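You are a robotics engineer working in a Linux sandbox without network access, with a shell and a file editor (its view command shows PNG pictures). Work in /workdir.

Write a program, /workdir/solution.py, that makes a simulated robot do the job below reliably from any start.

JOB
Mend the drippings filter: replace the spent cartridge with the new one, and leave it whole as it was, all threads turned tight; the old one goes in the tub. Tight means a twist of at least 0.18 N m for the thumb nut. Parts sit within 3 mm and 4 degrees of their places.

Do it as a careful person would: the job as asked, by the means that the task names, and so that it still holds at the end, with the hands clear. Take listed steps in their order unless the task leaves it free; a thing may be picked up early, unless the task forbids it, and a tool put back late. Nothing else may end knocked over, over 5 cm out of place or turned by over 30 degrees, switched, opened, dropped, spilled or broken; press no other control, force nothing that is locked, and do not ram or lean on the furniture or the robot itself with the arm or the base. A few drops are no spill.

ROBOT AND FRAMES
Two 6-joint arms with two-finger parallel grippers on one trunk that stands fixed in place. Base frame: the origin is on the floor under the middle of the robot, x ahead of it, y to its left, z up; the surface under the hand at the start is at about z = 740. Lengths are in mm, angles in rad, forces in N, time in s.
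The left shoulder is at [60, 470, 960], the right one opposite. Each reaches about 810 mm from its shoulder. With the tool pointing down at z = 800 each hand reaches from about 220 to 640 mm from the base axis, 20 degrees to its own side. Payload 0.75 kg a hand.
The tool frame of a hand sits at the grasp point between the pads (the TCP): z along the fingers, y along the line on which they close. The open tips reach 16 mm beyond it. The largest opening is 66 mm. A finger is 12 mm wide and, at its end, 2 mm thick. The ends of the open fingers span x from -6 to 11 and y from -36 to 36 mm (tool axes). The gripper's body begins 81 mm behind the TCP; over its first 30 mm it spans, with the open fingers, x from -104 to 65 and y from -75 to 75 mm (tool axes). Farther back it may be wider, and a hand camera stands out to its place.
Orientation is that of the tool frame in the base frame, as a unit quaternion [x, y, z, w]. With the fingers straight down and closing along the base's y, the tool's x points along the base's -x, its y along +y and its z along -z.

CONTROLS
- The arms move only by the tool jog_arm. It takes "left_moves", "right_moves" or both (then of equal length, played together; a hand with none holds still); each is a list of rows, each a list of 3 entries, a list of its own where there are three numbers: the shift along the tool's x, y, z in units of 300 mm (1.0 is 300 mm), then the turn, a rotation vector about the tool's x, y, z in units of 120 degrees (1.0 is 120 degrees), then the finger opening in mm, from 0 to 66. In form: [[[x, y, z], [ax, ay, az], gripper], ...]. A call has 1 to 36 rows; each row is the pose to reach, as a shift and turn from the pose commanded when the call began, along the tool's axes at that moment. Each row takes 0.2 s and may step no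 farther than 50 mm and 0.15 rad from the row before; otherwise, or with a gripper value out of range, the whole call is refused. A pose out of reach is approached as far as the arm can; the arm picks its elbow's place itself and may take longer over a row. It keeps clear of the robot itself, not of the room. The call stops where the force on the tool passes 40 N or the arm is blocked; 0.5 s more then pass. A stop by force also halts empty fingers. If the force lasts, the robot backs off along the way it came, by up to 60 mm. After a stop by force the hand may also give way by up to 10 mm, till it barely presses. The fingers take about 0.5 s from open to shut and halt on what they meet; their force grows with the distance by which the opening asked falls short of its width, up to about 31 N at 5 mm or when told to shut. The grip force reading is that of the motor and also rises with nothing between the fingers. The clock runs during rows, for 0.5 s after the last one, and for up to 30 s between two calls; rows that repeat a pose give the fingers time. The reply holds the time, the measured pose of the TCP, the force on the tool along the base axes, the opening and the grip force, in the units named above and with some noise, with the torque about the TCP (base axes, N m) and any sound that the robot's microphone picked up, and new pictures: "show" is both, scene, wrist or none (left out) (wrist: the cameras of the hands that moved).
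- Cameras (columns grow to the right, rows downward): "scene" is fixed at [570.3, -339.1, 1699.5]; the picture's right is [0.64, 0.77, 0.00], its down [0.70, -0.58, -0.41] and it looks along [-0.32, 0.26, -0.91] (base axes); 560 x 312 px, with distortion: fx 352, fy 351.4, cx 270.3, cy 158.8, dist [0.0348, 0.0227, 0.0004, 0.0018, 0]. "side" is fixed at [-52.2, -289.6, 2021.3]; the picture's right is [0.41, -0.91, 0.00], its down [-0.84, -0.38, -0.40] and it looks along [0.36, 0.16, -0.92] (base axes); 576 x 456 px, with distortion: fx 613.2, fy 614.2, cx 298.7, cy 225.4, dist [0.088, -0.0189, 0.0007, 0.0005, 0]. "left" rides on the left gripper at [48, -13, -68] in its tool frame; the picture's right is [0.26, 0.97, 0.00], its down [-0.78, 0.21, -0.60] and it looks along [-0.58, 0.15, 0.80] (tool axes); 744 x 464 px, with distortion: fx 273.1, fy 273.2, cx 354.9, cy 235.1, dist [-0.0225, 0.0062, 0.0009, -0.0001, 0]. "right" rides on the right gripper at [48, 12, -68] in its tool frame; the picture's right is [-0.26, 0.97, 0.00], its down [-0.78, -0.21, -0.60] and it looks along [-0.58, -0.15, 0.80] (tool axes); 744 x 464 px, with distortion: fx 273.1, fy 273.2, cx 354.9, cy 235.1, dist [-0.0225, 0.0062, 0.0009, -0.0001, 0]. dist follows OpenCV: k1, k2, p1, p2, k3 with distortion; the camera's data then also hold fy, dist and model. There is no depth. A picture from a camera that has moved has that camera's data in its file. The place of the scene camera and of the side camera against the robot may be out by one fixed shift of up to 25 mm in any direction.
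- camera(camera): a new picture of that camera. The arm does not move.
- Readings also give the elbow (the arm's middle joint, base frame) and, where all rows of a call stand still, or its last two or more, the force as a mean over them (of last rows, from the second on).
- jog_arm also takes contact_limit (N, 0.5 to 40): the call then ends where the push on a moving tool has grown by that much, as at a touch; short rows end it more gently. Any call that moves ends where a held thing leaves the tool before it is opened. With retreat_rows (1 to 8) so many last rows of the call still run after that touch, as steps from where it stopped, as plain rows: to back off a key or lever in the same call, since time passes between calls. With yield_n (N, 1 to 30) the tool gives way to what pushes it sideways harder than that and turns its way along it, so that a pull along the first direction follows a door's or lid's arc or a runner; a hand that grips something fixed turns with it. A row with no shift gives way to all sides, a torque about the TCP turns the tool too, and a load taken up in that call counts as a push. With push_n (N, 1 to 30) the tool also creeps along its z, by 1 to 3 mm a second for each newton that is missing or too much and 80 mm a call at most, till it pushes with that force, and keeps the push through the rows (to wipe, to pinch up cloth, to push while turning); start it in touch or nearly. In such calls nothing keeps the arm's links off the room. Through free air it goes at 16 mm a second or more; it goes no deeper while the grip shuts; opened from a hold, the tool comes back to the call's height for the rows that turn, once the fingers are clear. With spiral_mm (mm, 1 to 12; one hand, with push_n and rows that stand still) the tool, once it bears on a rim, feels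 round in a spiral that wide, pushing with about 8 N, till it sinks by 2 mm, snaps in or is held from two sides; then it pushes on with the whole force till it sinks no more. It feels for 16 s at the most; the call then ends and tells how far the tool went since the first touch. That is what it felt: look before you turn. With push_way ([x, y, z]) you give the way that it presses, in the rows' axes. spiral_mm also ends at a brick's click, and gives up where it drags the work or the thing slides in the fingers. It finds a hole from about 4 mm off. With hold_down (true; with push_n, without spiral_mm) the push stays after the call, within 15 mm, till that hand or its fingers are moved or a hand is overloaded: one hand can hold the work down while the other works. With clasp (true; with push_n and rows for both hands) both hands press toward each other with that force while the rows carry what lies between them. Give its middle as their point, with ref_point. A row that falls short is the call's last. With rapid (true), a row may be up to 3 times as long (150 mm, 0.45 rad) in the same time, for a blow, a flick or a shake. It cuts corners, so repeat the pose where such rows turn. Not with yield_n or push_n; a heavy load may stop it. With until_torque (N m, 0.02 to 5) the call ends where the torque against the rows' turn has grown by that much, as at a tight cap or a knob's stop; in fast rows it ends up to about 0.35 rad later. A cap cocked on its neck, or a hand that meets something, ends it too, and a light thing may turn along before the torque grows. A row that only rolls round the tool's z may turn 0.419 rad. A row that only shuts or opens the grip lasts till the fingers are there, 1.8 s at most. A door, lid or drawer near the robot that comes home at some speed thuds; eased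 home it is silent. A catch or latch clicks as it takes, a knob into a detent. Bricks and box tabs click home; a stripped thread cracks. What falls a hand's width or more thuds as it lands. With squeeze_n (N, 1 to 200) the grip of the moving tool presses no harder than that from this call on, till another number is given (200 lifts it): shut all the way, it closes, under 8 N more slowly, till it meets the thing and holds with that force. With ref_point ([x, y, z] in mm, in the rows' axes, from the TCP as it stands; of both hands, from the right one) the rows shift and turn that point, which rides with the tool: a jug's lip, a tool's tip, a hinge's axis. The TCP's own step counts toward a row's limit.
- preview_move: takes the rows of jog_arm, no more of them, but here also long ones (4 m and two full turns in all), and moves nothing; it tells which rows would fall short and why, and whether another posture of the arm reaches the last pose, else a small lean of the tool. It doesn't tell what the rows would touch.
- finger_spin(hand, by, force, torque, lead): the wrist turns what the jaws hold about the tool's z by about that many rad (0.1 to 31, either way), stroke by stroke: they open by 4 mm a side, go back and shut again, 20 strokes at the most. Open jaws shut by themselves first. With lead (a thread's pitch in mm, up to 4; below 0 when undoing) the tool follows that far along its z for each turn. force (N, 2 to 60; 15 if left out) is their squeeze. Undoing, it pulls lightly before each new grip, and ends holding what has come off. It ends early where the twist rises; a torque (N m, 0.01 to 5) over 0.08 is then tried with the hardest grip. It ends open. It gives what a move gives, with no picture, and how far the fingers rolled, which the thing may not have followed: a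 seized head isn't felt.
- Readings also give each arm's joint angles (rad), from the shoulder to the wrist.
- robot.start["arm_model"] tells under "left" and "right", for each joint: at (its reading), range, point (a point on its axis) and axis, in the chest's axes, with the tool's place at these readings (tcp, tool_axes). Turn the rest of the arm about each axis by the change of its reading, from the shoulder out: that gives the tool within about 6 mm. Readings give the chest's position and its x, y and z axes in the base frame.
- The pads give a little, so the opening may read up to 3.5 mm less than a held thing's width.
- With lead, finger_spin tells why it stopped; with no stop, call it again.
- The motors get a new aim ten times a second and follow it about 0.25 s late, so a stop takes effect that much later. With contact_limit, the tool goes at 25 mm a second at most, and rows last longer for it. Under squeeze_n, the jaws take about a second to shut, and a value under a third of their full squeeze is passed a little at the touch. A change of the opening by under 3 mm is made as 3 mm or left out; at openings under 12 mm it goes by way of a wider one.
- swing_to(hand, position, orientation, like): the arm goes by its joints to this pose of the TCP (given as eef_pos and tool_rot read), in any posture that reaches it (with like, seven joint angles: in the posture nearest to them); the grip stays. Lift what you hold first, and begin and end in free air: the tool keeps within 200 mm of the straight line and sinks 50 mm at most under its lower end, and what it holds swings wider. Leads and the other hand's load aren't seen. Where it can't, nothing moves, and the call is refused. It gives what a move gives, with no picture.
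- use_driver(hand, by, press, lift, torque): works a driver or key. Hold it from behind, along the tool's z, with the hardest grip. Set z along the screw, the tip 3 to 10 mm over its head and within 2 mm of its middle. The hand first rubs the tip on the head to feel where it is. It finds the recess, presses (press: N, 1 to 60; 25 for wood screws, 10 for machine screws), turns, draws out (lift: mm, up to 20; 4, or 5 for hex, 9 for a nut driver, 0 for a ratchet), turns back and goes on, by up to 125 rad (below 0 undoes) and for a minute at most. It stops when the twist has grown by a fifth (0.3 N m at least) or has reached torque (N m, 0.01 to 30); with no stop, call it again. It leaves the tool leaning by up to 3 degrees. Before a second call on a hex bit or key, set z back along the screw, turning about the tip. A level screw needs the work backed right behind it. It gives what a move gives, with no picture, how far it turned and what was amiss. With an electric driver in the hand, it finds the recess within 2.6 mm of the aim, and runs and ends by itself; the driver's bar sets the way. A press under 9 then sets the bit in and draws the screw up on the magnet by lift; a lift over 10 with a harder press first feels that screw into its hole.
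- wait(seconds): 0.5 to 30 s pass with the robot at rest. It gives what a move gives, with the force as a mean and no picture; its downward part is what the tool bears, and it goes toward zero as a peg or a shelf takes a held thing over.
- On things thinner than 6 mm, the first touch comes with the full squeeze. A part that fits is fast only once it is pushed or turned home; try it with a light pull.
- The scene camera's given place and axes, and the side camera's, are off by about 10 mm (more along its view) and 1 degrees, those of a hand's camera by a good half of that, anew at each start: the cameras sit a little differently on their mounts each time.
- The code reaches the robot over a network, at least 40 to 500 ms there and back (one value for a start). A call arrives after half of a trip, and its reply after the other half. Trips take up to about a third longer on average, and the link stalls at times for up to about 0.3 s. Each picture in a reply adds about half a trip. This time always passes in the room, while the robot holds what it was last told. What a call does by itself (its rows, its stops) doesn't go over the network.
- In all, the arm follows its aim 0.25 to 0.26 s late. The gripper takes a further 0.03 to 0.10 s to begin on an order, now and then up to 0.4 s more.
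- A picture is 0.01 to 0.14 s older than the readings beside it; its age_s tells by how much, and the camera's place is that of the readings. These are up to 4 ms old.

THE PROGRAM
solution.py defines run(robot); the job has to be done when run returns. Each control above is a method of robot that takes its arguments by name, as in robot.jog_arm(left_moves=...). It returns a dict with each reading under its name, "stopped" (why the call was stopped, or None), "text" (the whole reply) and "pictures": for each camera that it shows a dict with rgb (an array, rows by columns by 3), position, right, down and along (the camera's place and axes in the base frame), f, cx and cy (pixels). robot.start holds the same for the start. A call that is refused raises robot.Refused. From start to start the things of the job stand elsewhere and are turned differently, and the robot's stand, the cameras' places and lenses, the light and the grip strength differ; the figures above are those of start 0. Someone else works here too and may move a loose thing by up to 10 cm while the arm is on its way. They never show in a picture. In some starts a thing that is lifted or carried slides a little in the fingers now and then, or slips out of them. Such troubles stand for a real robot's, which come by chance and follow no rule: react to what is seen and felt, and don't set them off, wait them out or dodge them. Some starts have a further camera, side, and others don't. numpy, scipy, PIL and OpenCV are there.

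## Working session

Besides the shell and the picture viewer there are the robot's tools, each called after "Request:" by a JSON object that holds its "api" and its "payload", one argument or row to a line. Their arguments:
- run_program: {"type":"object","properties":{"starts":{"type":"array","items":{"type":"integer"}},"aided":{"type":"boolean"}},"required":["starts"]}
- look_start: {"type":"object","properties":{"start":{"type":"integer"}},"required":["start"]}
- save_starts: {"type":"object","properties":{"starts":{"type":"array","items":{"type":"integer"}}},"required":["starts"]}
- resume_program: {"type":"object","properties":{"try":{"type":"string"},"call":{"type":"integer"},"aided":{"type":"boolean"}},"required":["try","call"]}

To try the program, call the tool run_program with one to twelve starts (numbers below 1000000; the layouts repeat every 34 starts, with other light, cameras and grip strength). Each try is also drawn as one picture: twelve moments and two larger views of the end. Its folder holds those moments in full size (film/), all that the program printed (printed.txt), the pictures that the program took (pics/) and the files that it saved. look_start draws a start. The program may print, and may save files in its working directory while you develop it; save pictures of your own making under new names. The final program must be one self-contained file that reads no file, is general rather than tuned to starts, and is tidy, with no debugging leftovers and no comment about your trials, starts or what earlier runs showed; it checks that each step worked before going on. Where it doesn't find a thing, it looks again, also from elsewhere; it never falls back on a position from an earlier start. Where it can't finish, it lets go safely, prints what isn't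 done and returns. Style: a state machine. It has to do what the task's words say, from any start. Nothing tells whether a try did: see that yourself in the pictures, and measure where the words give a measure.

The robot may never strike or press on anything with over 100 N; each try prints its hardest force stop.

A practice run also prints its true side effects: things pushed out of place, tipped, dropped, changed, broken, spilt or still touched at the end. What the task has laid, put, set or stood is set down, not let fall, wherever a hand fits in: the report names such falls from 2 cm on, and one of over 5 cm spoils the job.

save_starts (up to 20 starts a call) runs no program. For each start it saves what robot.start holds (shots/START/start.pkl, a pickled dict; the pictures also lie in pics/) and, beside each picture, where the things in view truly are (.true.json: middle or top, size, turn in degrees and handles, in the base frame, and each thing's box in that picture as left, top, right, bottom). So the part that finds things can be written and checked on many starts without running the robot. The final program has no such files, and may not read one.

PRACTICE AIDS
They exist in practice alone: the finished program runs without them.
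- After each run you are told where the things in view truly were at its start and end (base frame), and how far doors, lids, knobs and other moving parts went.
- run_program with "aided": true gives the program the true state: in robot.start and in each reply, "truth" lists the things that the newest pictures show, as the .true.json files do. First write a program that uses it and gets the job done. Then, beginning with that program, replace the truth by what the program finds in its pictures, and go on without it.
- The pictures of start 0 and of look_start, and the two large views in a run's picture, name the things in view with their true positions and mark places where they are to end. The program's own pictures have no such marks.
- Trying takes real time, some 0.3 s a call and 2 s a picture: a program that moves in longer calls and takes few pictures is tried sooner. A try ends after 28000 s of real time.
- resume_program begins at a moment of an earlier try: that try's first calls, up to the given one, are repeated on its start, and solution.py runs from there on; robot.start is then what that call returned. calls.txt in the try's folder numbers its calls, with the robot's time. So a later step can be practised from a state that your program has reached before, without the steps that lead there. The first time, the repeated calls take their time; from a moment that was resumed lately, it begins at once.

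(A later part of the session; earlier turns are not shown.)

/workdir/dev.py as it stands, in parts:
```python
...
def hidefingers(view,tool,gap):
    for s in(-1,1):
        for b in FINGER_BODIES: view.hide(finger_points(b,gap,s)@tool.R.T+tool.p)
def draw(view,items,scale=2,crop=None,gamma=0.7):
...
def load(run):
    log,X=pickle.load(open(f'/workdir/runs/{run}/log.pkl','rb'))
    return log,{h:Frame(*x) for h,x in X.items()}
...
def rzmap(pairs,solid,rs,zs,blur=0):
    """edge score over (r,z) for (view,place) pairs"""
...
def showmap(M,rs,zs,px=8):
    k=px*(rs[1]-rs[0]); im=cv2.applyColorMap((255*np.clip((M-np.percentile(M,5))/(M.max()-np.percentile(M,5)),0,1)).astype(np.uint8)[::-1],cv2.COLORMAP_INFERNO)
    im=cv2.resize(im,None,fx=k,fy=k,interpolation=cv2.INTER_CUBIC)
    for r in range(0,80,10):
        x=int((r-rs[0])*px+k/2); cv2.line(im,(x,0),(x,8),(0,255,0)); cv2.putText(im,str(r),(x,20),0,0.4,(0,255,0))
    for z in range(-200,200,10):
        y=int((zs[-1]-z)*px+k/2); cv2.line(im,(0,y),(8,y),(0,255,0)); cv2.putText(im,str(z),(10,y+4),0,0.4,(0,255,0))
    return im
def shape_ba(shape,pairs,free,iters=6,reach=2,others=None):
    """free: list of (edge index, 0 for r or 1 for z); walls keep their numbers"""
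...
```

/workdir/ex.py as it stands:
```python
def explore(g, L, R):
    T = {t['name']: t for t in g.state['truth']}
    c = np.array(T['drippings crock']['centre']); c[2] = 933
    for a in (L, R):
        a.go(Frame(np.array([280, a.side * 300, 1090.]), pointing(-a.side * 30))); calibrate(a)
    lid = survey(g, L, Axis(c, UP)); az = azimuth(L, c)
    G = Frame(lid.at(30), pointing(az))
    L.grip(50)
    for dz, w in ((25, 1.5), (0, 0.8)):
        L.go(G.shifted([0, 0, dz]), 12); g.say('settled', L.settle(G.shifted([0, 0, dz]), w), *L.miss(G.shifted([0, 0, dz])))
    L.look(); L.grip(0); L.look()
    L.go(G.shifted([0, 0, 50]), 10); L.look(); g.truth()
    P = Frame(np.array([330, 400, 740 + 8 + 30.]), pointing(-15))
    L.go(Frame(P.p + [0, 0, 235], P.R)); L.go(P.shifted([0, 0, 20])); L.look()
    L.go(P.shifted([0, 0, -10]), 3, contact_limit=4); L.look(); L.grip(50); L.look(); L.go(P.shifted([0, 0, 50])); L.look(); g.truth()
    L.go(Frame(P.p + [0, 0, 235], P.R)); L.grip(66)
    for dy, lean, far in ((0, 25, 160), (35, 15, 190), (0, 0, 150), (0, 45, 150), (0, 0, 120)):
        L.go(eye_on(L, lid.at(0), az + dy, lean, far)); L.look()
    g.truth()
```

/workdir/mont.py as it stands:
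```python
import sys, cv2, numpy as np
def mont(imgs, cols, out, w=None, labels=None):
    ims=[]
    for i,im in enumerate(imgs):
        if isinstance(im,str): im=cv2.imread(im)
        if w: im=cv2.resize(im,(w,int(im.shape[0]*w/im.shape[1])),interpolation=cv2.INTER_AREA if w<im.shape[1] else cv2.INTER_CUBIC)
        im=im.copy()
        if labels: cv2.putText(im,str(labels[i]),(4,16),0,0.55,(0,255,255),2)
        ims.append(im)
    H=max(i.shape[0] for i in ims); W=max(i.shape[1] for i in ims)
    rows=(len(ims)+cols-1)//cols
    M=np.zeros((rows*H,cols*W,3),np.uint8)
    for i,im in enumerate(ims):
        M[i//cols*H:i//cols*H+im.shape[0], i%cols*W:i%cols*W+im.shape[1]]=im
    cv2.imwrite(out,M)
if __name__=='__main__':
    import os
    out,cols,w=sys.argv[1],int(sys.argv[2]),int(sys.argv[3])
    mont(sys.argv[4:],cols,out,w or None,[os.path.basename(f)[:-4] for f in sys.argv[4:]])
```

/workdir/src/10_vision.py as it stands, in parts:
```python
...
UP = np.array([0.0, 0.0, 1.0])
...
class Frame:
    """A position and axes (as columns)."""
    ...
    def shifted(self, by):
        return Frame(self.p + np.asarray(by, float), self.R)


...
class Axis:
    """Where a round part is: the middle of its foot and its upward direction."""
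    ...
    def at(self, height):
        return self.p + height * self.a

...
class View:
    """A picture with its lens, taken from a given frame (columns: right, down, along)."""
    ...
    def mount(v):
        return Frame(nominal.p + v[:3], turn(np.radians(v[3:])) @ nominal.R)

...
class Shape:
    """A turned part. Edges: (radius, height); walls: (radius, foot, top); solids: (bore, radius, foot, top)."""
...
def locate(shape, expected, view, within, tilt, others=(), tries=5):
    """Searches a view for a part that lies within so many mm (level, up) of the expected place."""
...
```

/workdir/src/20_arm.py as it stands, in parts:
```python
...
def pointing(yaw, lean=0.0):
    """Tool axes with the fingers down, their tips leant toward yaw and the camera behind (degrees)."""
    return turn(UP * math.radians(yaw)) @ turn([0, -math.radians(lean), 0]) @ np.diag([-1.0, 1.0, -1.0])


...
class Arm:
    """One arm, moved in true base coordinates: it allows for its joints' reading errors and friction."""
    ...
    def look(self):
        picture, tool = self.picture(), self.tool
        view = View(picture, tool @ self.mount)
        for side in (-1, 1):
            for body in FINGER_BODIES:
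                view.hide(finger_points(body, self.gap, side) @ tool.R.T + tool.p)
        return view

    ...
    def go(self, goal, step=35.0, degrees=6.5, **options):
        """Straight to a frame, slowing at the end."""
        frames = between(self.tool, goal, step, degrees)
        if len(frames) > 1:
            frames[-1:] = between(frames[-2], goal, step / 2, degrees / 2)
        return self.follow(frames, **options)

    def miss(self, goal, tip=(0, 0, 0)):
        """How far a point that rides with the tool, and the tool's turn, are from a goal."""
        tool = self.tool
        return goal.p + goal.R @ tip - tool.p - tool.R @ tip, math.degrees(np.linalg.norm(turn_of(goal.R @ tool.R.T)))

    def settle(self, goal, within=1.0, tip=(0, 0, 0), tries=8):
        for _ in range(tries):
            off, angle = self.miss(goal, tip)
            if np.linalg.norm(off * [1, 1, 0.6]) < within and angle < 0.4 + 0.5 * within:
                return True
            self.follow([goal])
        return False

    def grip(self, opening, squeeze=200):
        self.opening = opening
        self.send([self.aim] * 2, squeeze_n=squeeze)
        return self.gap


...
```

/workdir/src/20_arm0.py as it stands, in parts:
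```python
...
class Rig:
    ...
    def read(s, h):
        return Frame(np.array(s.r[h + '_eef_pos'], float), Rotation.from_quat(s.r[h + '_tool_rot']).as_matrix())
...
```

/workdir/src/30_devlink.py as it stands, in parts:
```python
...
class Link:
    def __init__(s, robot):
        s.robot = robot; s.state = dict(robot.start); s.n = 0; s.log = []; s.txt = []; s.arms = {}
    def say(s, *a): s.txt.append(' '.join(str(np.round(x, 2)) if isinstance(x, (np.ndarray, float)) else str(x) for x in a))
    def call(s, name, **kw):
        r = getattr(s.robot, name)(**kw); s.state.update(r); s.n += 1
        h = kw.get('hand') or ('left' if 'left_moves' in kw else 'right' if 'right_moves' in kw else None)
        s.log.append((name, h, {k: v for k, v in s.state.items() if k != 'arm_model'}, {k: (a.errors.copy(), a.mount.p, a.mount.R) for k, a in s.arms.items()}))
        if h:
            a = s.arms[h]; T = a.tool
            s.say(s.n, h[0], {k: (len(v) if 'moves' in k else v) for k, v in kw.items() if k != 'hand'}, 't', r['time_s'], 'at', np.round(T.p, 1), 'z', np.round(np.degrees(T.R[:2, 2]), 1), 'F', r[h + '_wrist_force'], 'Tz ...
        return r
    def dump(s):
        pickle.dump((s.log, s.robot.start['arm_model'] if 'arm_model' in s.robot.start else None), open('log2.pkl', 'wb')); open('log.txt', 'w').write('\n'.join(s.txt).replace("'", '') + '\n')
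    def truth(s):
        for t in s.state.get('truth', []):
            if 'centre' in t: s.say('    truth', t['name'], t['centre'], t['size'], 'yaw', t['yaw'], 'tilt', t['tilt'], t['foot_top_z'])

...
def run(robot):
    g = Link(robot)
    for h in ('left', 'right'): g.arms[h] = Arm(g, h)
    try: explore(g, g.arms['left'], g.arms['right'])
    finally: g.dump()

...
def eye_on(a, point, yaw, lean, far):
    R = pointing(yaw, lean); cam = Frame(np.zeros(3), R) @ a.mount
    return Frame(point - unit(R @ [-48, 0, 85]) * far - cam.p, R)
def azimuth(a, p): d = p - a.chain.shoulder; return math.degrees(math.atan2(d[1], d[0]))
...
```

View /workdir/start0/pics/000_side.png

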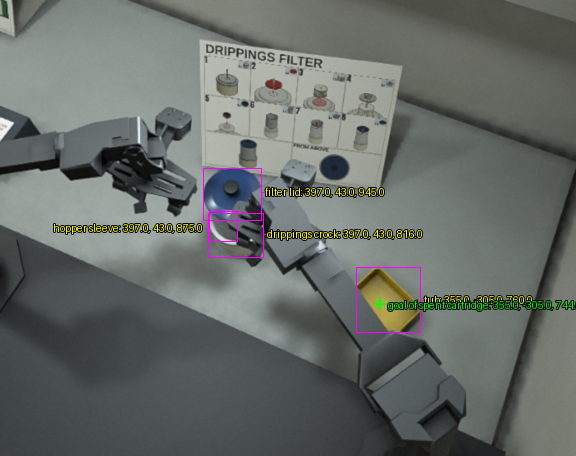

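```bash
cd /workdir && python mont.py tmp/m.png 3 600 runs/009_start0/pics/0{22,35,38,40,45,52}_left.png; cat runs/009_start0/log.txt | cut -c1-220 | tail -42
```

```text
lid [388.99  42.57 929.66] [-0.01 -0.16] 0.87 errors [ 0.    0.43  0.01  0.31  1.64 -0.07]
19 l {left_moves: 2, squeeze_n: 200} t 31.7 at [ 377.6   74.6 1006.4] z [-0.1 -0. ] F [-11.0, 14.8, -6.3] Tz -0.01 gap 50.0 0.0  
20 l {left_moves: 5} t 33.5 at [388.7  41.9 986.3] z [-0.1  0. ] F [-13.2, 18.4, -7.6] Tz -0.02 gap 50.0 0.1  
settled True [ 0.26  0.68 -1.68] 0.18
21 l {left_moves: 4} t 35.0 at [387.5  44.4 959. ] z [-0.5  0.6] F [15.2, -20.5, 3.7] Tz 0.01 gap 50.0 0.1  
22 l {left_moves: 1} t 35.9 at [389.1  43.3 959.4] z [0.  0.2] F [14.9, -20.3, 3.1] Tz -0.01 gap 50.0 0.0  
23 l {left_moves: 1} t 36.8 at [389.8  42.4 961.3] z [ 0.3 -0.3] F [0.5, 0.5, -5.3] Tz -0.03 gap 50.0 0.0  
24 l {left_moves: 1} t 37.8 at [390.8  41.2 960.7] z [ 0.3 -0.2] F [-7.7, 10.1, -0.8] Tz 0.0 gap 50.0 0.1  
25 l {left_moves: 1} t 38.7 at [390.   40.9 960.6] z [ 0.3 -0.2] F [11.4, -14.3, 0.9] Tz -0.02 gap 50.0 0.0  
26 l {left_moves: 1} t 39.8 at [387.6  43.9 958.2] z [-0.1  0.2] F [13.3, -16.9, 2.1] Tz 0.03 gap 50.0 0.2  
27 l {left_moves: 1} t 40.8 at [388.3  42.2 958.2] z [-0.  -0.1] F [-12.6, 16.7, -4.1] Tz 0.03 gap 50.0 0.0  
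28 l {left_moves: 1} t 41.7 at [389.5  42.1 959.1] z [ 0.  -0.3] F [-13.9, 17.3, -5.6] Tz 0.03 gap 50.0 0.0  
settled True [-0.49  0.51  0.55] 0.3
29 l {left_moves: 1, show: wrist} t 42.6 at [389.6  42.  959.2] z [ 0.  -0.3] F [-12.5, 15.9, -5.4] Tz 0.01 gap 50.0 0.0  
30 l {left_moves: 2, squeeze_n: 200} t 44.1 at [390.1  41.6 959.6] z [ 0. -0.] F [4.5, -4.9, 9.0] Tz -0.07 gap 28.8 30.6  
31 l {left_moves: 1, show: wrist} t 45.0 at [390.1  41.6 959.5] z [ 0. -0.] F [4.0, -5.3, 8.6] Tz -0.01 gap 28.8 31.2  
32 l {left_moves: 7} t 47.3 at [ 389.3   43.4 1008.4] z [-0.   0.1] F [-15.5, 18.6, -9.8] Tz 0.01 gap 28.8 31.7  
33 l {left_moves: 1, show: wrist} t 48.2 at [ 389.4   43.4 1008.5] z [-0.   0.1] F [-14.2, 19.8, -10.2] Tz 0.01 gap 28.8 31.7  
    truth drippings crock [397.0, 43.0, 816.0] [127.0, 127.0, 152.0] yaw -112.0 tilt 0 [740.0, 892.0]
    truth new cartridge [396.0, -121.0, 757.0] [53.0, 51.0, 34.0] yaw -10.0 tilt 0 [740.0, 774.0]
    truth hopper sleeve [397.0, 43.0, 875.0] [109.0, 109.0, 110.0] yaw -111.0 tilt 0 [820.0, 930.0]
    truth strainer basket [397.0, 43.0, 918.0] [117.0, 117.0, 28.0] yaw -111.0 tilt 0 [904.0, 933.0]
    truth filter lid [397.0, 45.0, 994.0] [116.0, 116.0, 39.0] yaw -111.0 tilt 0 [974.0, 1013.0]
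    truth drippings filter leaflet [659.0, 24.0, 873.0] [420.0, 193.0, 265.0] yaw -75.0 tilt 0 [740.0, 1005.0]
    truth tub [355.0, -305.0, 760.0] [130.0, 120.0, 40.0] yaw -113.0 tilt 0 [740.0, 780.0]
34 l {left_moves: 12} t 51.4 at [ 328.7  399.7 1013.5] z [ 0.2 -0.8] F [10.3, -3.6, 0.4] Tz 0.04 gap 28.8 30.8  
35 l {left_moves: 8} t 53.8 at [331.3 394.5 799.5] z [-0.2 -0.8] F [2.0, 0.0, 3.7] Tz -0.04 gap 28.8 30.9  
36 l {left_moves: 1, show: wrist} t 54.7 at [330.1 394.7 798.6] z [-0.3 -0.8] F [2.4, -0.3, 3.5] Tz -0.07 gap 28.8 31.2  
37 l {left_moves: 12, contact_limit: 4} t 57.6 at [330.2 395.3 774.9] z [ 0.1 -0.4] F [0.4, 1.3, -0.5] Tz 0.04 gap 28.8 31.2 stopped in row 10 (left hand): the force on the tool changed by as much as was asked; the comma
38 l {left_moves: 1, show: wrist} t 58.5 at [330.1 395.2 774.9] z [ 0.1 -0.4] F [-0.5, 0.3, -1.9] Tz 0.03 gap 28.8 31.5  
39 l {left_moves: 2, squeeze_n: 200} t 60.1 at [330.1 395.2 774.9] z [-0.  -0.6] F [1.8, -1.1, 0.2] Tz -0.06 gap 49.8 0.1  
40 l {left_moves: 1, show: wrist} t 61.1 at [330.1 395.2 774.9] z [-0.  -0.6] F [0.6, -1.3, 0.3] Tz -0.05 gap 49.8 0.2  
41 l {left_moves: 3} t 62.5 at [328.3 400.7 826.6] z [-0.5  0.2] F [-0.1, -1.2, -9.0] Tz 0.05 gap 49.8 0.1  
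42 l {left_moves: 1, show: wrist} t 63.4 at [328.5 401.  827.2] z [-0.4  0.2] F [0.1, -0.9, -9.3] Tz 0.08 gap 49.8 0.1  
    truth drippings crock [397.0, 43.0, 816.0] [127.0, 127.0, 152.0] yaw -112.0 tilt 0 [740.0, 892.0]
    truth new cartridge [396.0, -121.0, 757.0] [53.0, 51.0, 34.0] yaw -10.0 tilt 0 [740.0, 774.0]
    truth hopper sleeve [397.0, 43.0, 875.0] [109.0, 109.0, 110.0] yaw -111.0 tilt 0 [820.0, 930.0]
    truth strainer basket [397.0, 43.0, 918.0] [117.0, 117.0, 28.0] yaw -111.0 tilt 0 [904.0, 933.0]
    truth filter lid [336.0, 396.0, 759.0] [116.0, 116.0, 39.0] yaw -75.0 tilt 0 [740.0, 779.0]
    truth kit label [347.0, 650.0, 815.0] [76.0, 114.0, 0.0] yaw -90.0 tilt 0 [814.0, 816.0]
    truth label feeder [373.0, 650.0, 777.0] [120.0, 118.0, 75.0] yaw -90.0 tilt 0 [740.0, 815.0]
    truth tub [355.0, -305.0, 760.0] [130.0, 120.0, 40.0] yaw -113.0 tilt 0 [740.0, 780.0]
```

View /workdir/tmp/m.png

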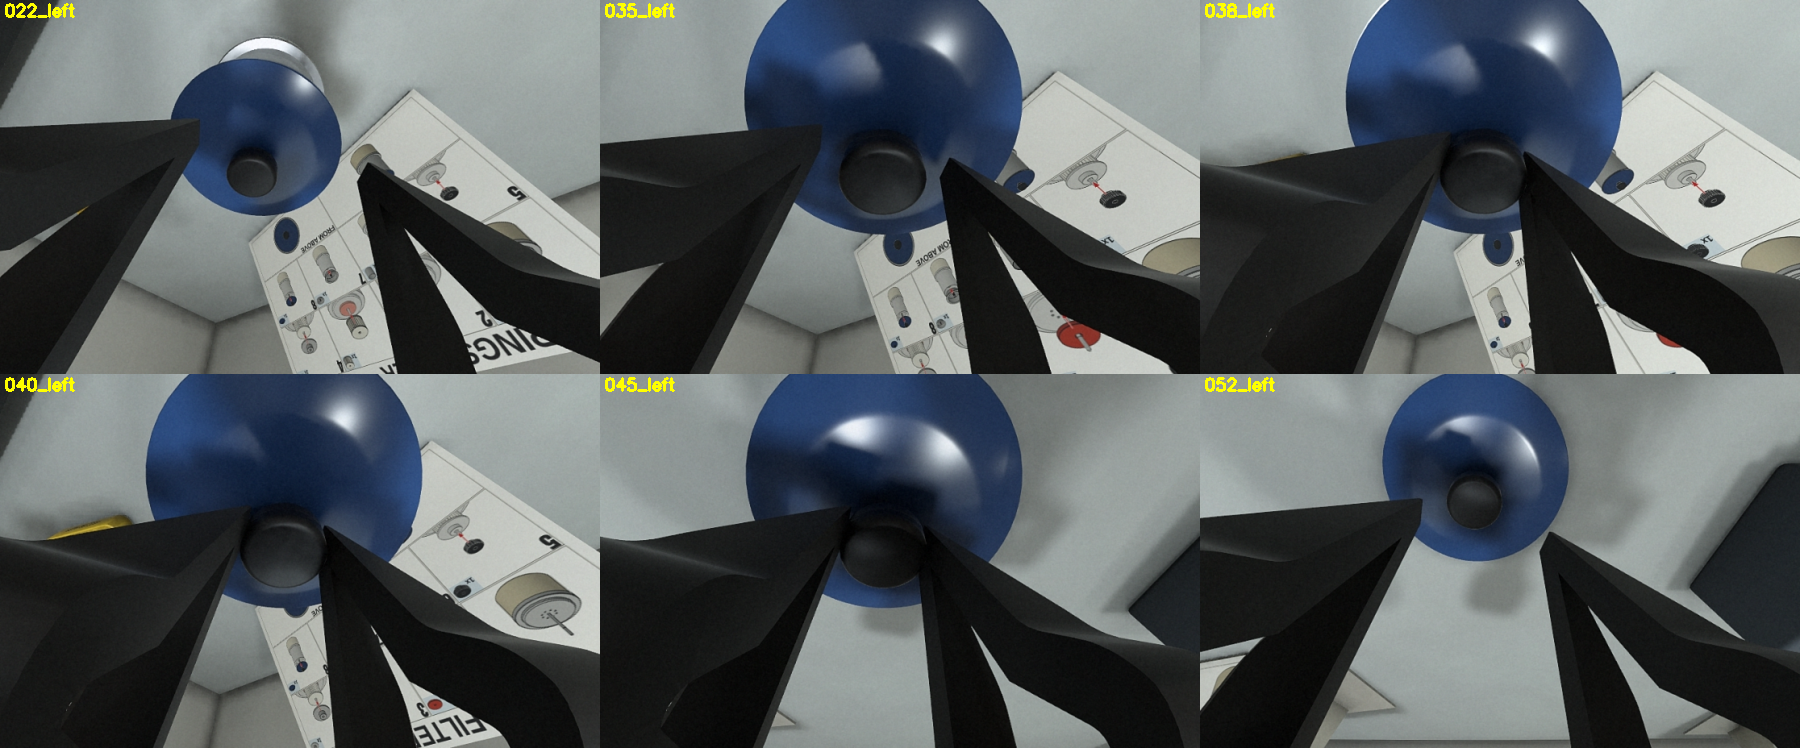

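```bash
cd /workdir && python - <<'E'
s=open('src/30_devlink.py').read()
s=s.replace("{k: (a.errors.copy(), a.mount.p, a.mount.R) for k, a in s.arms.items()}))","{k: (a.errors.copy(), a.mount.p, a.mount.R, a.slack.copy(), a.opening) for k, a in s.arms.items()}))")
s=s.replace("t['centre'], t['size'], 'yaw', t['yaw'], 'tilt', t['tilt'], t['foot_top_z'])","t['centre'], t.get('size'), 'yaw', t.get('yaw'), 'tilt', t.get('tilt'), t.get('foot_top_z'), t.get('handles',''))")
s=s.replace("if 'centre' in t:","if 'centre' in t and not any(w in t['name'] for w in ('label','leaflet','box','tub','wall')):")
s=s.replace("pickle.dump((s.log, s.robot.start['arm_model'] if 'arm_model' in s.robot.start else None), open('log2.pkl', 'wb'))","pickle.dump((s.log, s.state['arm_model']), open('log2.pkl', 'wb')); pickle.dump(({k: (a.errors, a.mount.p, a.mount.R, a.slack, a.opening, a.aim) for k, a in s.arms.items()}, s.state['arm_model'], s.memo), open('end.pkl', 'wb'))")
s=s.replace("s.txt = []; s.arms = {}","s.txt = []; s.arms = {}; s.memo = {}")
s=s.replace("""    for h in ('left', 'right'): g.arms[h] = Arm(g, h)
""","""    if RESUME:
        import base64
        arms, g.state['arm_model'], g.memo = pickle.loads(base64.b64decode(RESUME))
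    for h in ('left', 'right'):
        a = g.arms[h] = Arm(g, h)
        if RESUME:
            a.errors, p, R, a.slack, a.opening, a.aim = arms[h]; a.mount = Frame(p, R)
""")
s=s.replace("s.log.append((name, h, {k: v for k, v in s.state.items() if k != 'arm_model'}","s.log.append((name, h, {**{k: v for k, v in s.state.items() if k != 'arm_model'}, 'pictures': r.get('pictures') or {}}")
open('src/30_devlink.py','w').write(s)
E
cat > bx.sh <<'E'
#!/bin/bash
# bx.sh [run to resume from its end]
cd /workdir
cat src/10_vision.py src/20_arm.py src/30_devlink.py ex.py > solution.py
if [ -n "$1" ]; then echo "RESUME='$(base64 -w0 runs/$1/end.pkl)'" >> solution.py; tail -1 runs/$1/calls.txt; else echo "RESUME=None" >> solution.py; fi
E
chmod +x bx.sh; ./bx.sh
cat >> dev.py <<'E'
exec(open('/workdir/src/20_arm.py').read())
class _L: pass
def views2(run):
    log,model=pickle.load(open(f'/workdir/runs/{run}/log2.pkl','rb')); out=[]
    for i,(name,h,st,arms) in enumerate(log):
        for cam,pic in (st.get('pictures') or {}).items():
            if cam not in('left','right'): continue
            l=_L(); l.state=dict(st,arm_model=model); a=Arm(l,cam); a.errors=arms[cam][0]; a.mount=Frame(*arms[cam][1:3])
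            T=a.tool; v=View(pic,T@a.mount); hidefingers(v,T,a.gap); v.T=T; v.h=cam; v.i=i+1; v.r=st; v.X=a.mount; out.append(v)
    return out
E
```

```text
(no output)
```

Request:
{"api": "run_program", "payload": {
  "starts": [0],
  "aided": true
}}

```text
start 0: the program ran to its end; ended at 82 s after 52 calls; force stops 0; side effects: none; picture: runs/010_start0/film.png
truly, at the start (base frame, mm): drippings crock middle [397.0, 43.0, 816.0], turned -112.0 degrees; new cartridge middle [396.0, -121.0, 757.0], turned -10.0 degrees; hopper sleeve middle [397.0, 43.0, 875.0], turned -112.0 degrees; strainer basket middle [397.0, 43.0, 918.0], turned -112.0 degrees; filter lid middle [397.0, 43.0, 945.0], turned -112.0 degrees; scrap top [355.0, -305.0, 744.0], turned -113.0 degrees; tub middle [355.0, -305.0, 760.0], turned -113.0 degrees
truly, at the end (base frame, mm): drippings crock middle [397.0, 43.0, 816.0], turned -112.0 degrees; new cartridge middle [396.0, -121.0, 757.0], turned -10.0 degrees; hopper sleeve middle [397.0, 43.0, 875.0], turned -112.0 degrees; strainer basket middle [397.0, 43.0, 918.0], turned -112.0 degrees; filter lid middle [331.0, 393.0, 759.0], turned -76.0 degrees; scrap top [355.0, -305.0, 744.0], turned -113.0 degrees; drippings filter leaflet middle [659.0, 24.0, 873.0], turned -75.0 degrees; tub middle [355.0, -305.0, 760.0], turned -113.0 degrees
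truly, parts that move: green box right inner wall turns from 90 (shut) to 0 (open) degrees: 0 at the start, 0 to 0 on the way, 0 at the end
```

```bash
cd /workdir && ls runs/010_start0/pics/*png | tail -5 | xargs python mont.py tmp/m.png 3 744; cat runs/010_start0/log.txt | cut -c1-220 | tail -16
```

```text
42 l {left_moves: 2, squeeze_n: 200} t 64.5 at [ 330.4  399.4 1010.4] z [-0.2 -0. ] F [1.7, 0.4, -5.4] Tz -0.01 gap 65.7 0.1  
43 l {left_moves: 10} t 67.2 at [358.9 104.1 981.5] z [ 15.2 -18.1] F [-6.5, 8.4, -1.4] Tz 0.01 gap 65.7 0.0  
44 l {left_moves: 1, show: wrist} t 68.2 at [359.3 103.2 981.5] z [ 15.3 -18.1] F [-5.5, 9.8, -0.8] Tz 0.0 gap 65.7 0.1  
45 l {left_moves: 7} t 70.5 at [ 318.5   74.9 1016. ] z [14.7 -4.1] F [-5.7, 13.3, -5.7] Tz -0.07 gap 65.7 0.0  
46 l {left_moves: 1, show: wrist} t 71.4 at [ 318.5   74.9 1016. ] z [14.6 -3.9] F [-5.1, 11.9, -5.0] Tz -0.06 gap 65.7 0.1  
47 l {left_moves: 7} t 73.9 at [373.4  71.3 998.6] z [-0.  -0.1] F [-11.6, 14.1, -5.6] Tz 0.0 gap 65.7 0.1  
48 l {left_moves: 1, show: wrist} t 74.8 at [373.6  71.  998.6] z [-0.2  0. ] F [-11.5, 15.0, -5.9] Tz 0.02 gap 65.7 0.0  
49 l {left_moves: 9} t 77.5 at [355.8 100.8 963.5] z [ 25.2 -31.9] F [7.0, -10.7, -1.1] Tz 0.0 gap 65.7 0.1  
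50 l {left_moves: 1, show: wrist} t 78.4 at [355.7 101.  963.4] z [ 25.2 -31.9] F [7.4, -10.5, -1.6] Tz -0.06 gap 65.7 0.1  
51 l {left_moves: 9} t 81.1 at [390.   65.  968.5] z [-0.1  0.1] F [-11.0, 14.7, -4.3] Tz -0.03 gap 65.7 0.1  
52 l {left_moves: 1, show: wrist} t 82.0 at [390.1  64.8 968.7] z [-0.1  0.1] F [-11.4, 14.4, -4.4] Tz -0.03 gap 65.7 0.1  
    truth drippings crock [397.0, 43.0, 816.0] [127.0, 127.0, 152.0] yaw -112.0 tilt 0 [740.0, 892.0] 
    truth new cartridge [396.0, -121.0, 757.0] [53.0, 51.0, 34.0] yaw -10.0 tilt 0 [740.0, 774.0] 
    truth hopper sleeve [397.0, 43.0, 875.0] [109.0, 109.0, 110.0] yaw -112.0 tilt 0 [820.0, 930.0] 
    truth strainer basket [397.0, 43.0, 918.0] [117.0, 117.0, 28.0] yaw -112.0 tilt 0 [904.0, 933.0] 
    truth filter lid [331.0, 393.0, 759.0] [116.0, 116.0, 39.0] yaw -76.0 tilt 0 [740.0, 779.0] 
```

View /workdir/tmp/m.png

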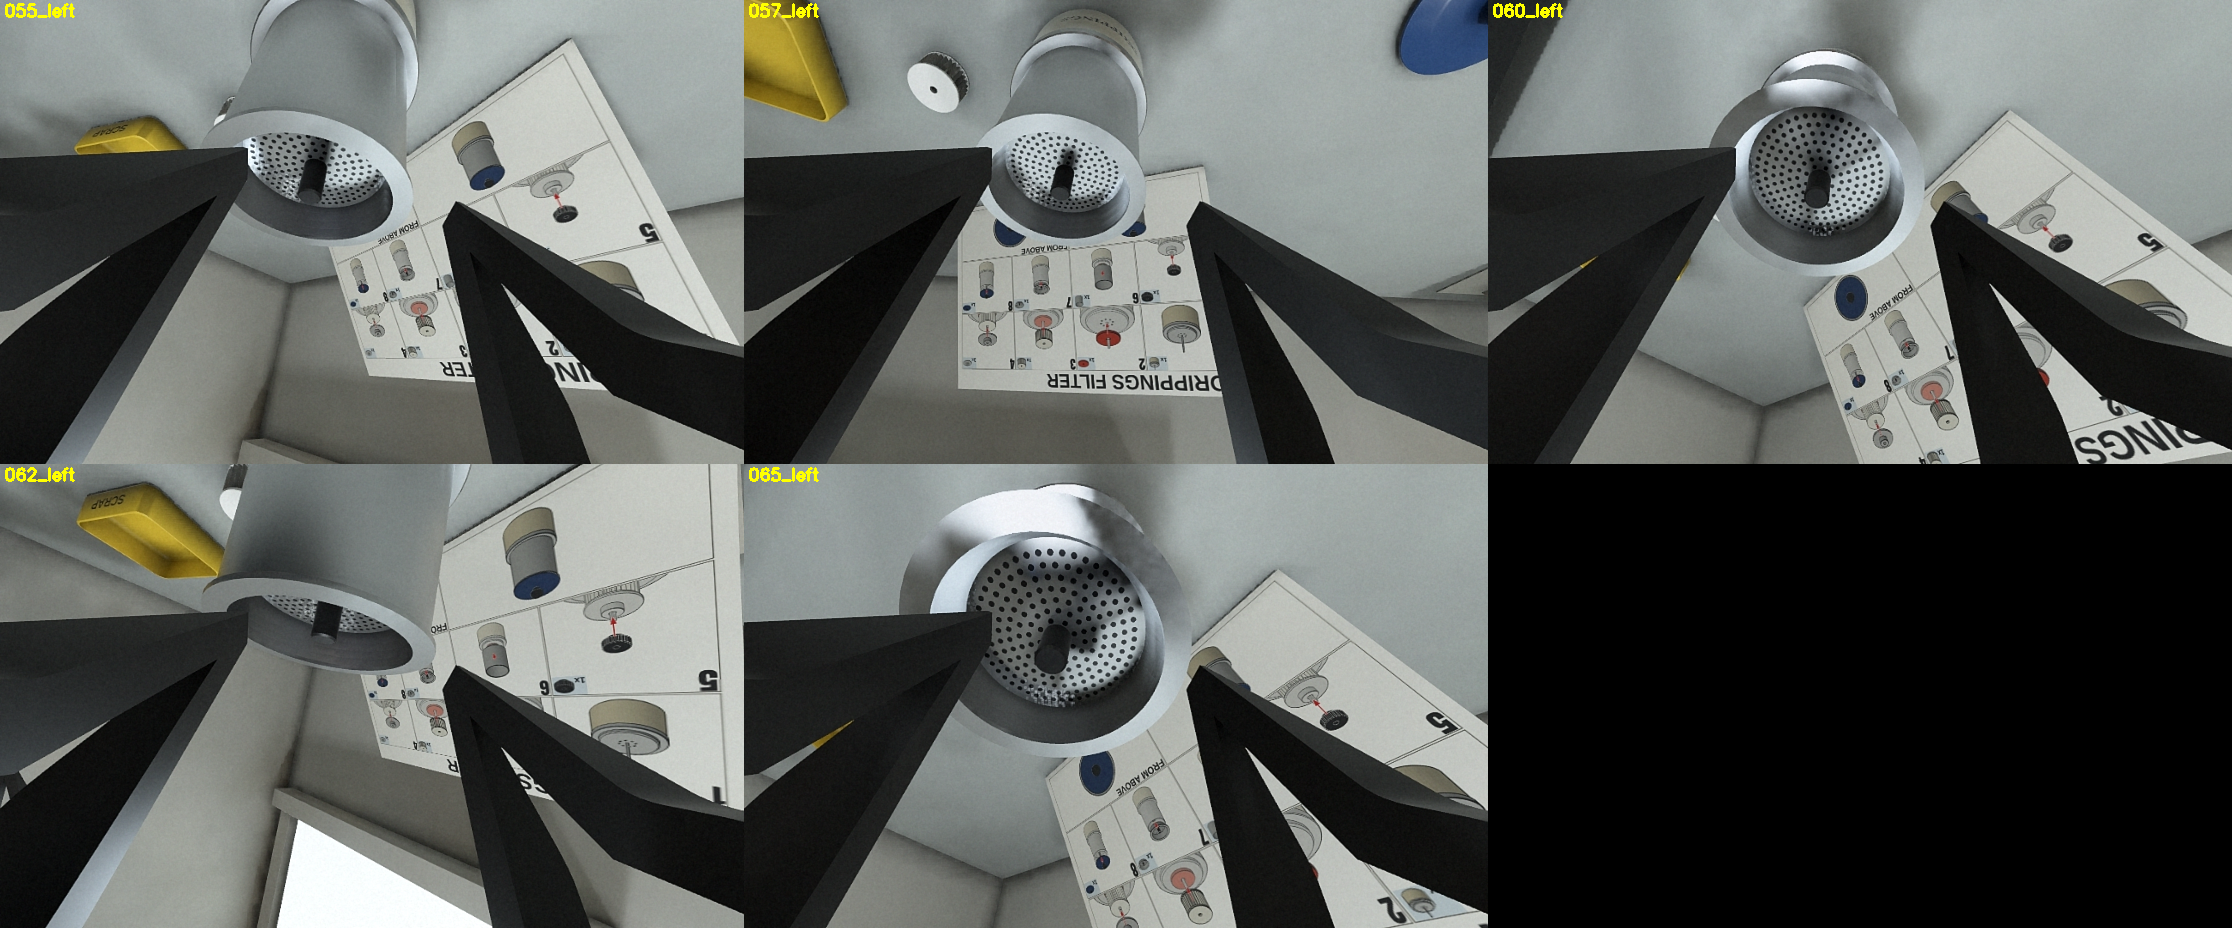

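```bash
cd /workdir && grep lid runs/010_start0/log.txt | head -4 && cat > t1.py <<'E'
from dev import *
V=views2('010_start0'); V=V[-5:]
B=Shape(((58.4,0),(47,0),(63,-113.5),(55,-112.7)),(),((47,58.3,-3,0),(47,54.3,-113,0),(0,62,-193,-114),(0,48,-29,-27)))
c=Axis(np.array([389,42.5,930.]),UP); pairs=[]
for v in V:
    f=locate(B,c,v,(15,10),3); print(v.i,f.place.p,np.degrees(f.place.a[:2]),f.share); pairs.append((v,f.place))
B2,pl=shape_ba(B,pairs,[(1,0),(1,1),(0,1),(0,0)])
pairs=list(zip(V,pl))
for p in pl: print(p.p,np.degrees(p.a[:2]))
rs=np.arange(1,68,.25); zs=np.arange(-40,15,.25)
M=rzmap(pairs,Shape((),(),((48,57,-2,-1),(48,54,-113,0))),rs,zs); cv2.imwrite('tmp/a.png',showmap(M,rs,zs,12))
mont([draw(v,[(B2,p)],2,(p.p,160)) for v,p in pairs]+['tmp/a.png'],3,'tmp/m.png')
E
python t1.py
```

```text
lid [388.84  44.13 923.07] [-0.05  0.04] 0.86 errors [-0.    0.73  0.73  0.16  0.73  0.07]
lid [387.28  42.46 926.65] [-0.05 -0.14] 0.86 errors [-0.    0.49  0.51  0.33  1.1  -0.04]
lid [388.62  44.67 929.31] [0.09 0.1 ] 0.88 errors [ 0.    0.19  0.33  0.27  1.62 -0.  ]
lid [388.78  42.69 930.59] [ 0.02 -0.17] 0.87 errors [ 0.    0.37 -0.09  0.32  1.79 -0.08]
44 [389.24  42.25 929.04] [ 0.48 -0.46] 0.6700097552353611
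46 [388.49  42.29 929.86] [ 0.32 -0.3 ] 0.7457545707086107
48 [389.08  42.6  929.94] [ 0.22 -0.29] 0.6664530832057274
50 [389.12  42.01 928.62] [ 0.93 -0.49] 0.7368292448672554
52 [388.96  41.96 930.5 ] [ 0.27 -0.26] 0.5862722161125006
edges [(58.45, 0.56, '0.61/656'), (47.73, 0.55, '0.74/572'), (63.0, -113.5, '0.80/234'), (55.0, -112.7, '0.60/145')]
[389.34  41.98 928.13] [ 0.51 -0.52]
[388.84  42.25 928.65] [ 0.36 -0.28]
[388.98  42.31 928.83] [ 0.17 -0.42]
[389.43  41.33 927.76] [ 0.79 -0.62]
[388.83  41.87 929.39] [ 0.23 -0.33]
```

View /workdir/tmp/m.png

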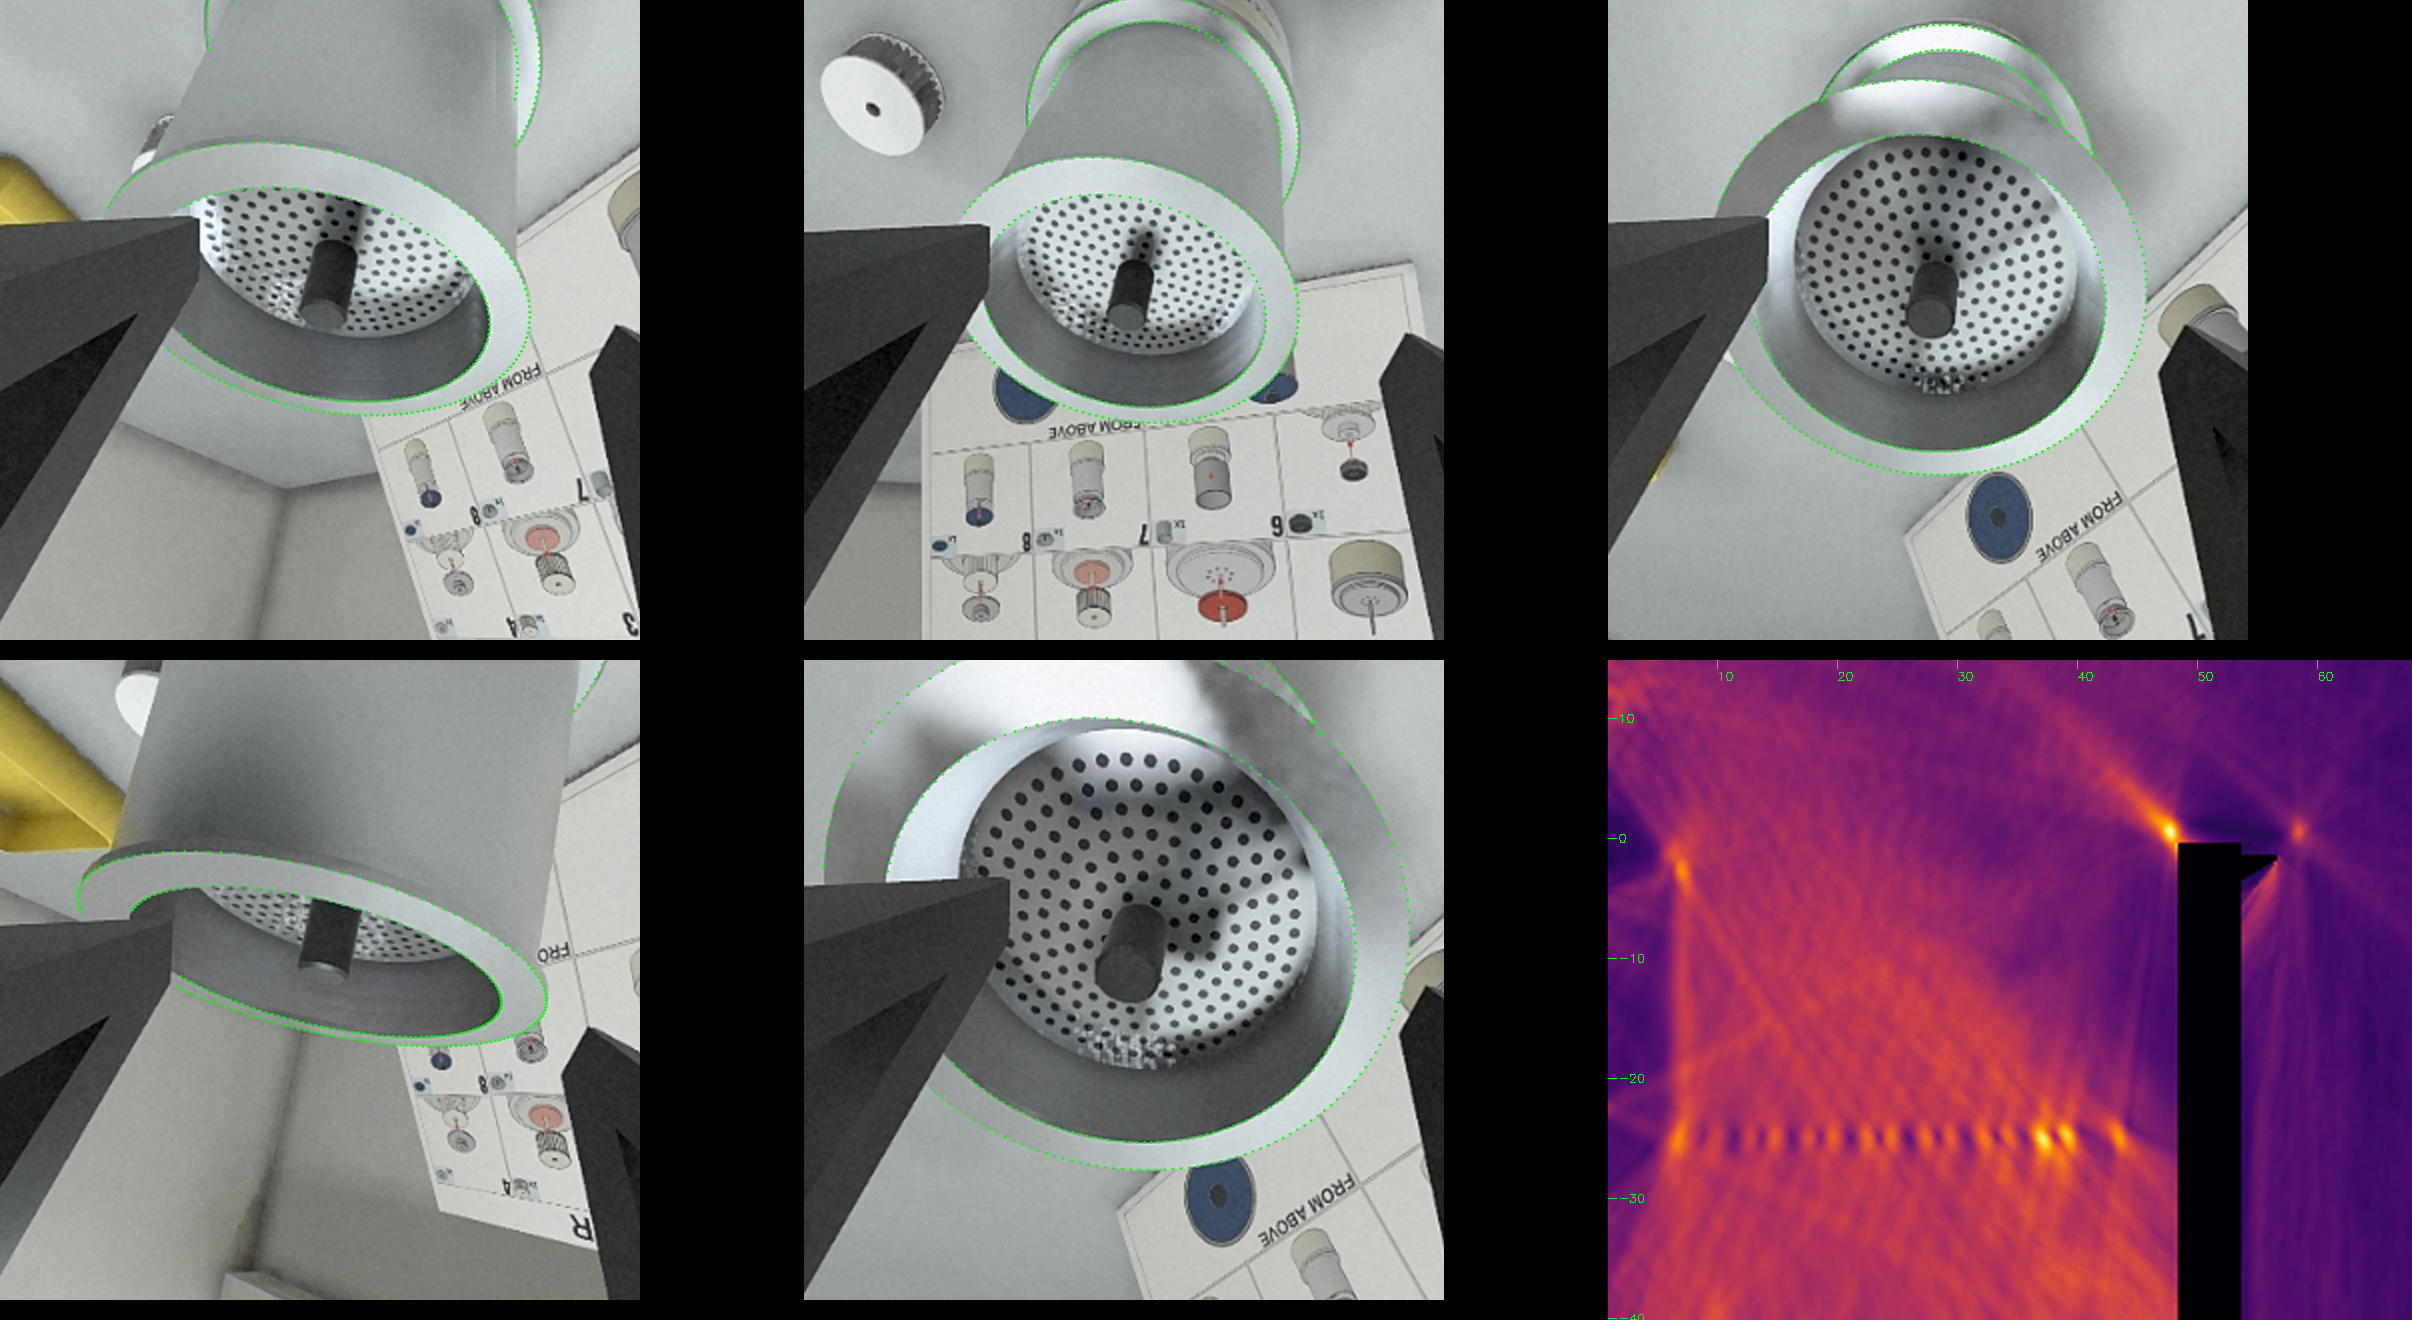

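```bash
cd /workdir && cat >> src/30_devlink.py <<'E'
BASKET=Shape(((58.4,0),(47.7,0),(43.5,-25.5),(7,-2.8),(6.8,-25.5)),((7,-25,-3),),((47.7,58.3,-3,0),(0,7,-25.5,-2.8),(45,48,-28,-8),(0,45,-28,-25.5)))
BASE=Shape(((63,-113.5),(55,-112.7)),(),((52.5,54.3,-113,-3),(0,62,-193,-114)))
def arrive(g, a, G, w=1.0, up=25):
    a.go(G.shifted([0, 0, up])); a.settle(G.shifted([0, 0, up]), 2, tries=3)
    a.go(G, 12); g.say('settled', a.settle(G, w), *a.miss(G))
def park(g, a, P, opening, high):
    a.go(Frame(np.r_[P.p[:2], high], P.R)); a.go(P.shifted([0, 0, 20])); a.look()
    a.go(P.shifted([0, 0, -12]), 3, contact_limit=4); a.grip(opening); a.go(Frame(P.p + [0, 0, 50], P.R)); a.look(); g.truth()
    a.go(Frame(np.r_[P.p[:2], high], P.R)); a.grip(66)
E
cat > ex.py <<'E'
def explore(g, L, R):
    c = Axis(np.array([389, 42.3, 930.]), UP); az = azimuth(L, c.p)
    f = locate(BASKET + BASE, c, L.look(), (15, 10), 3); c = Axis(f.place.p, UP); g.say('basket', c.p, f.share)
    G = Frame(c.at(-4), pointing(az)); L.grip(35); arrive(g, L, G); L.look(); L.grip(0); L.look()
    L.go(G.shifted([0, 0, 60]), 10); L.look(); g.truth()
    park(g, L, Frame(np.array([470, 330, 740 + 24.]), pointing(-18)), 35, 1000)
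    for dy, lean, far in ((0, 25, 160), (35, 15, 190), (0, -10, 150), (0, 0, 120)):
        L.go(eye_on(L, c.at(0), az + dy, lean, far)); L.look()
    g.truth()
    Rr = pointing(az); G = Frame(c.at(-3 - 8) + 53.3 * Rr[:, 1], Rr)
    L.grip(30); arrive(g, L, G, up=40); L.look(); L.grip(0); L.look()
    L.go(G.shifted([0, 0, 15]), 3); L.look(); g.truth()
    L.go(G.shifted([0, 0, 100]), 10); L.look(); g.truth()
    park(g, L, Frame(np.array([330, 290, 740 + 102.]), pointing(-30)), 30, 1020)
    for dy, lean, far in ((0, 25, 160), (35, 15, 190), (0, 0, 150), (0, 45, 150), (0, 55, 130), (-30, 35, 130), (0, 0, 110)):
        L.go(eye_on(L, c.at(-65), az + dy, lean, far)); L.look()
    g.truth()
E
./bx.sh 010_start0
```

```text
52 82.0 s jog_arm
```

Request:
{"api": "resume_program", "payload": {
  "try": "010_start0",
  "call": 52,
  "aided": true
}}

```text
start 0: the program ran to its end; ended at 184 s after 69 calls; force stops 1, the hardest at 40 N; side effects: none; picture: runs/011_start0/film.png
truly, at the start (base frame, mm): drippings crock middle [397.0, 43.0, 816.0], turned -112.0 degrees; new cartridge middle [396.0, -121.0, 757.0], turned -10.0 degrees; hopper sleeve middle [397.0, 43.0, 875.0], turned -112.0 degrees; strainer basket middle [397.0, 43.0, 918.0], turned -112.0 degrees; filter lid middle [397.0, 43.0, 945.0], turned -112.0 degrees; scrap top [355.0, -305.0, 744.0], turned -113.0 degrees; tub middle [355.0, -305.0, 760.0], turned -113.0 degrees
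truly, at the end (base frame, mm): drippings crock middle [361.0, 169.0, 804.0], turned -151.0 degrees; new cartridge middle [396.0, -121.0, 757.0], turned -10.0 degrees; hopper sleeve middle [311.0, 289.0, 795.0], turned -135.0 degrees; strainer basket middle [478.0, 330.0, 754.0], turned -77.0 degrees; filter lid middle [331.0, 394.0, 759.0], turned -77.0 degrees; scrap top [355.0, -305.0, 744.0], turned -113.0 degrees; drippings filter leaflet middle [659.0, 24.0, 873.0], turned -75.0 degrees; tub middle [355.0, -305.0, 760.0], turned -113.0 degrees
truly, parts that move: green box right inner wall turns from 90 (shut) to 0 (open) degrees: 0 at the start, 0 to 0 on the way, 0 at the end
```

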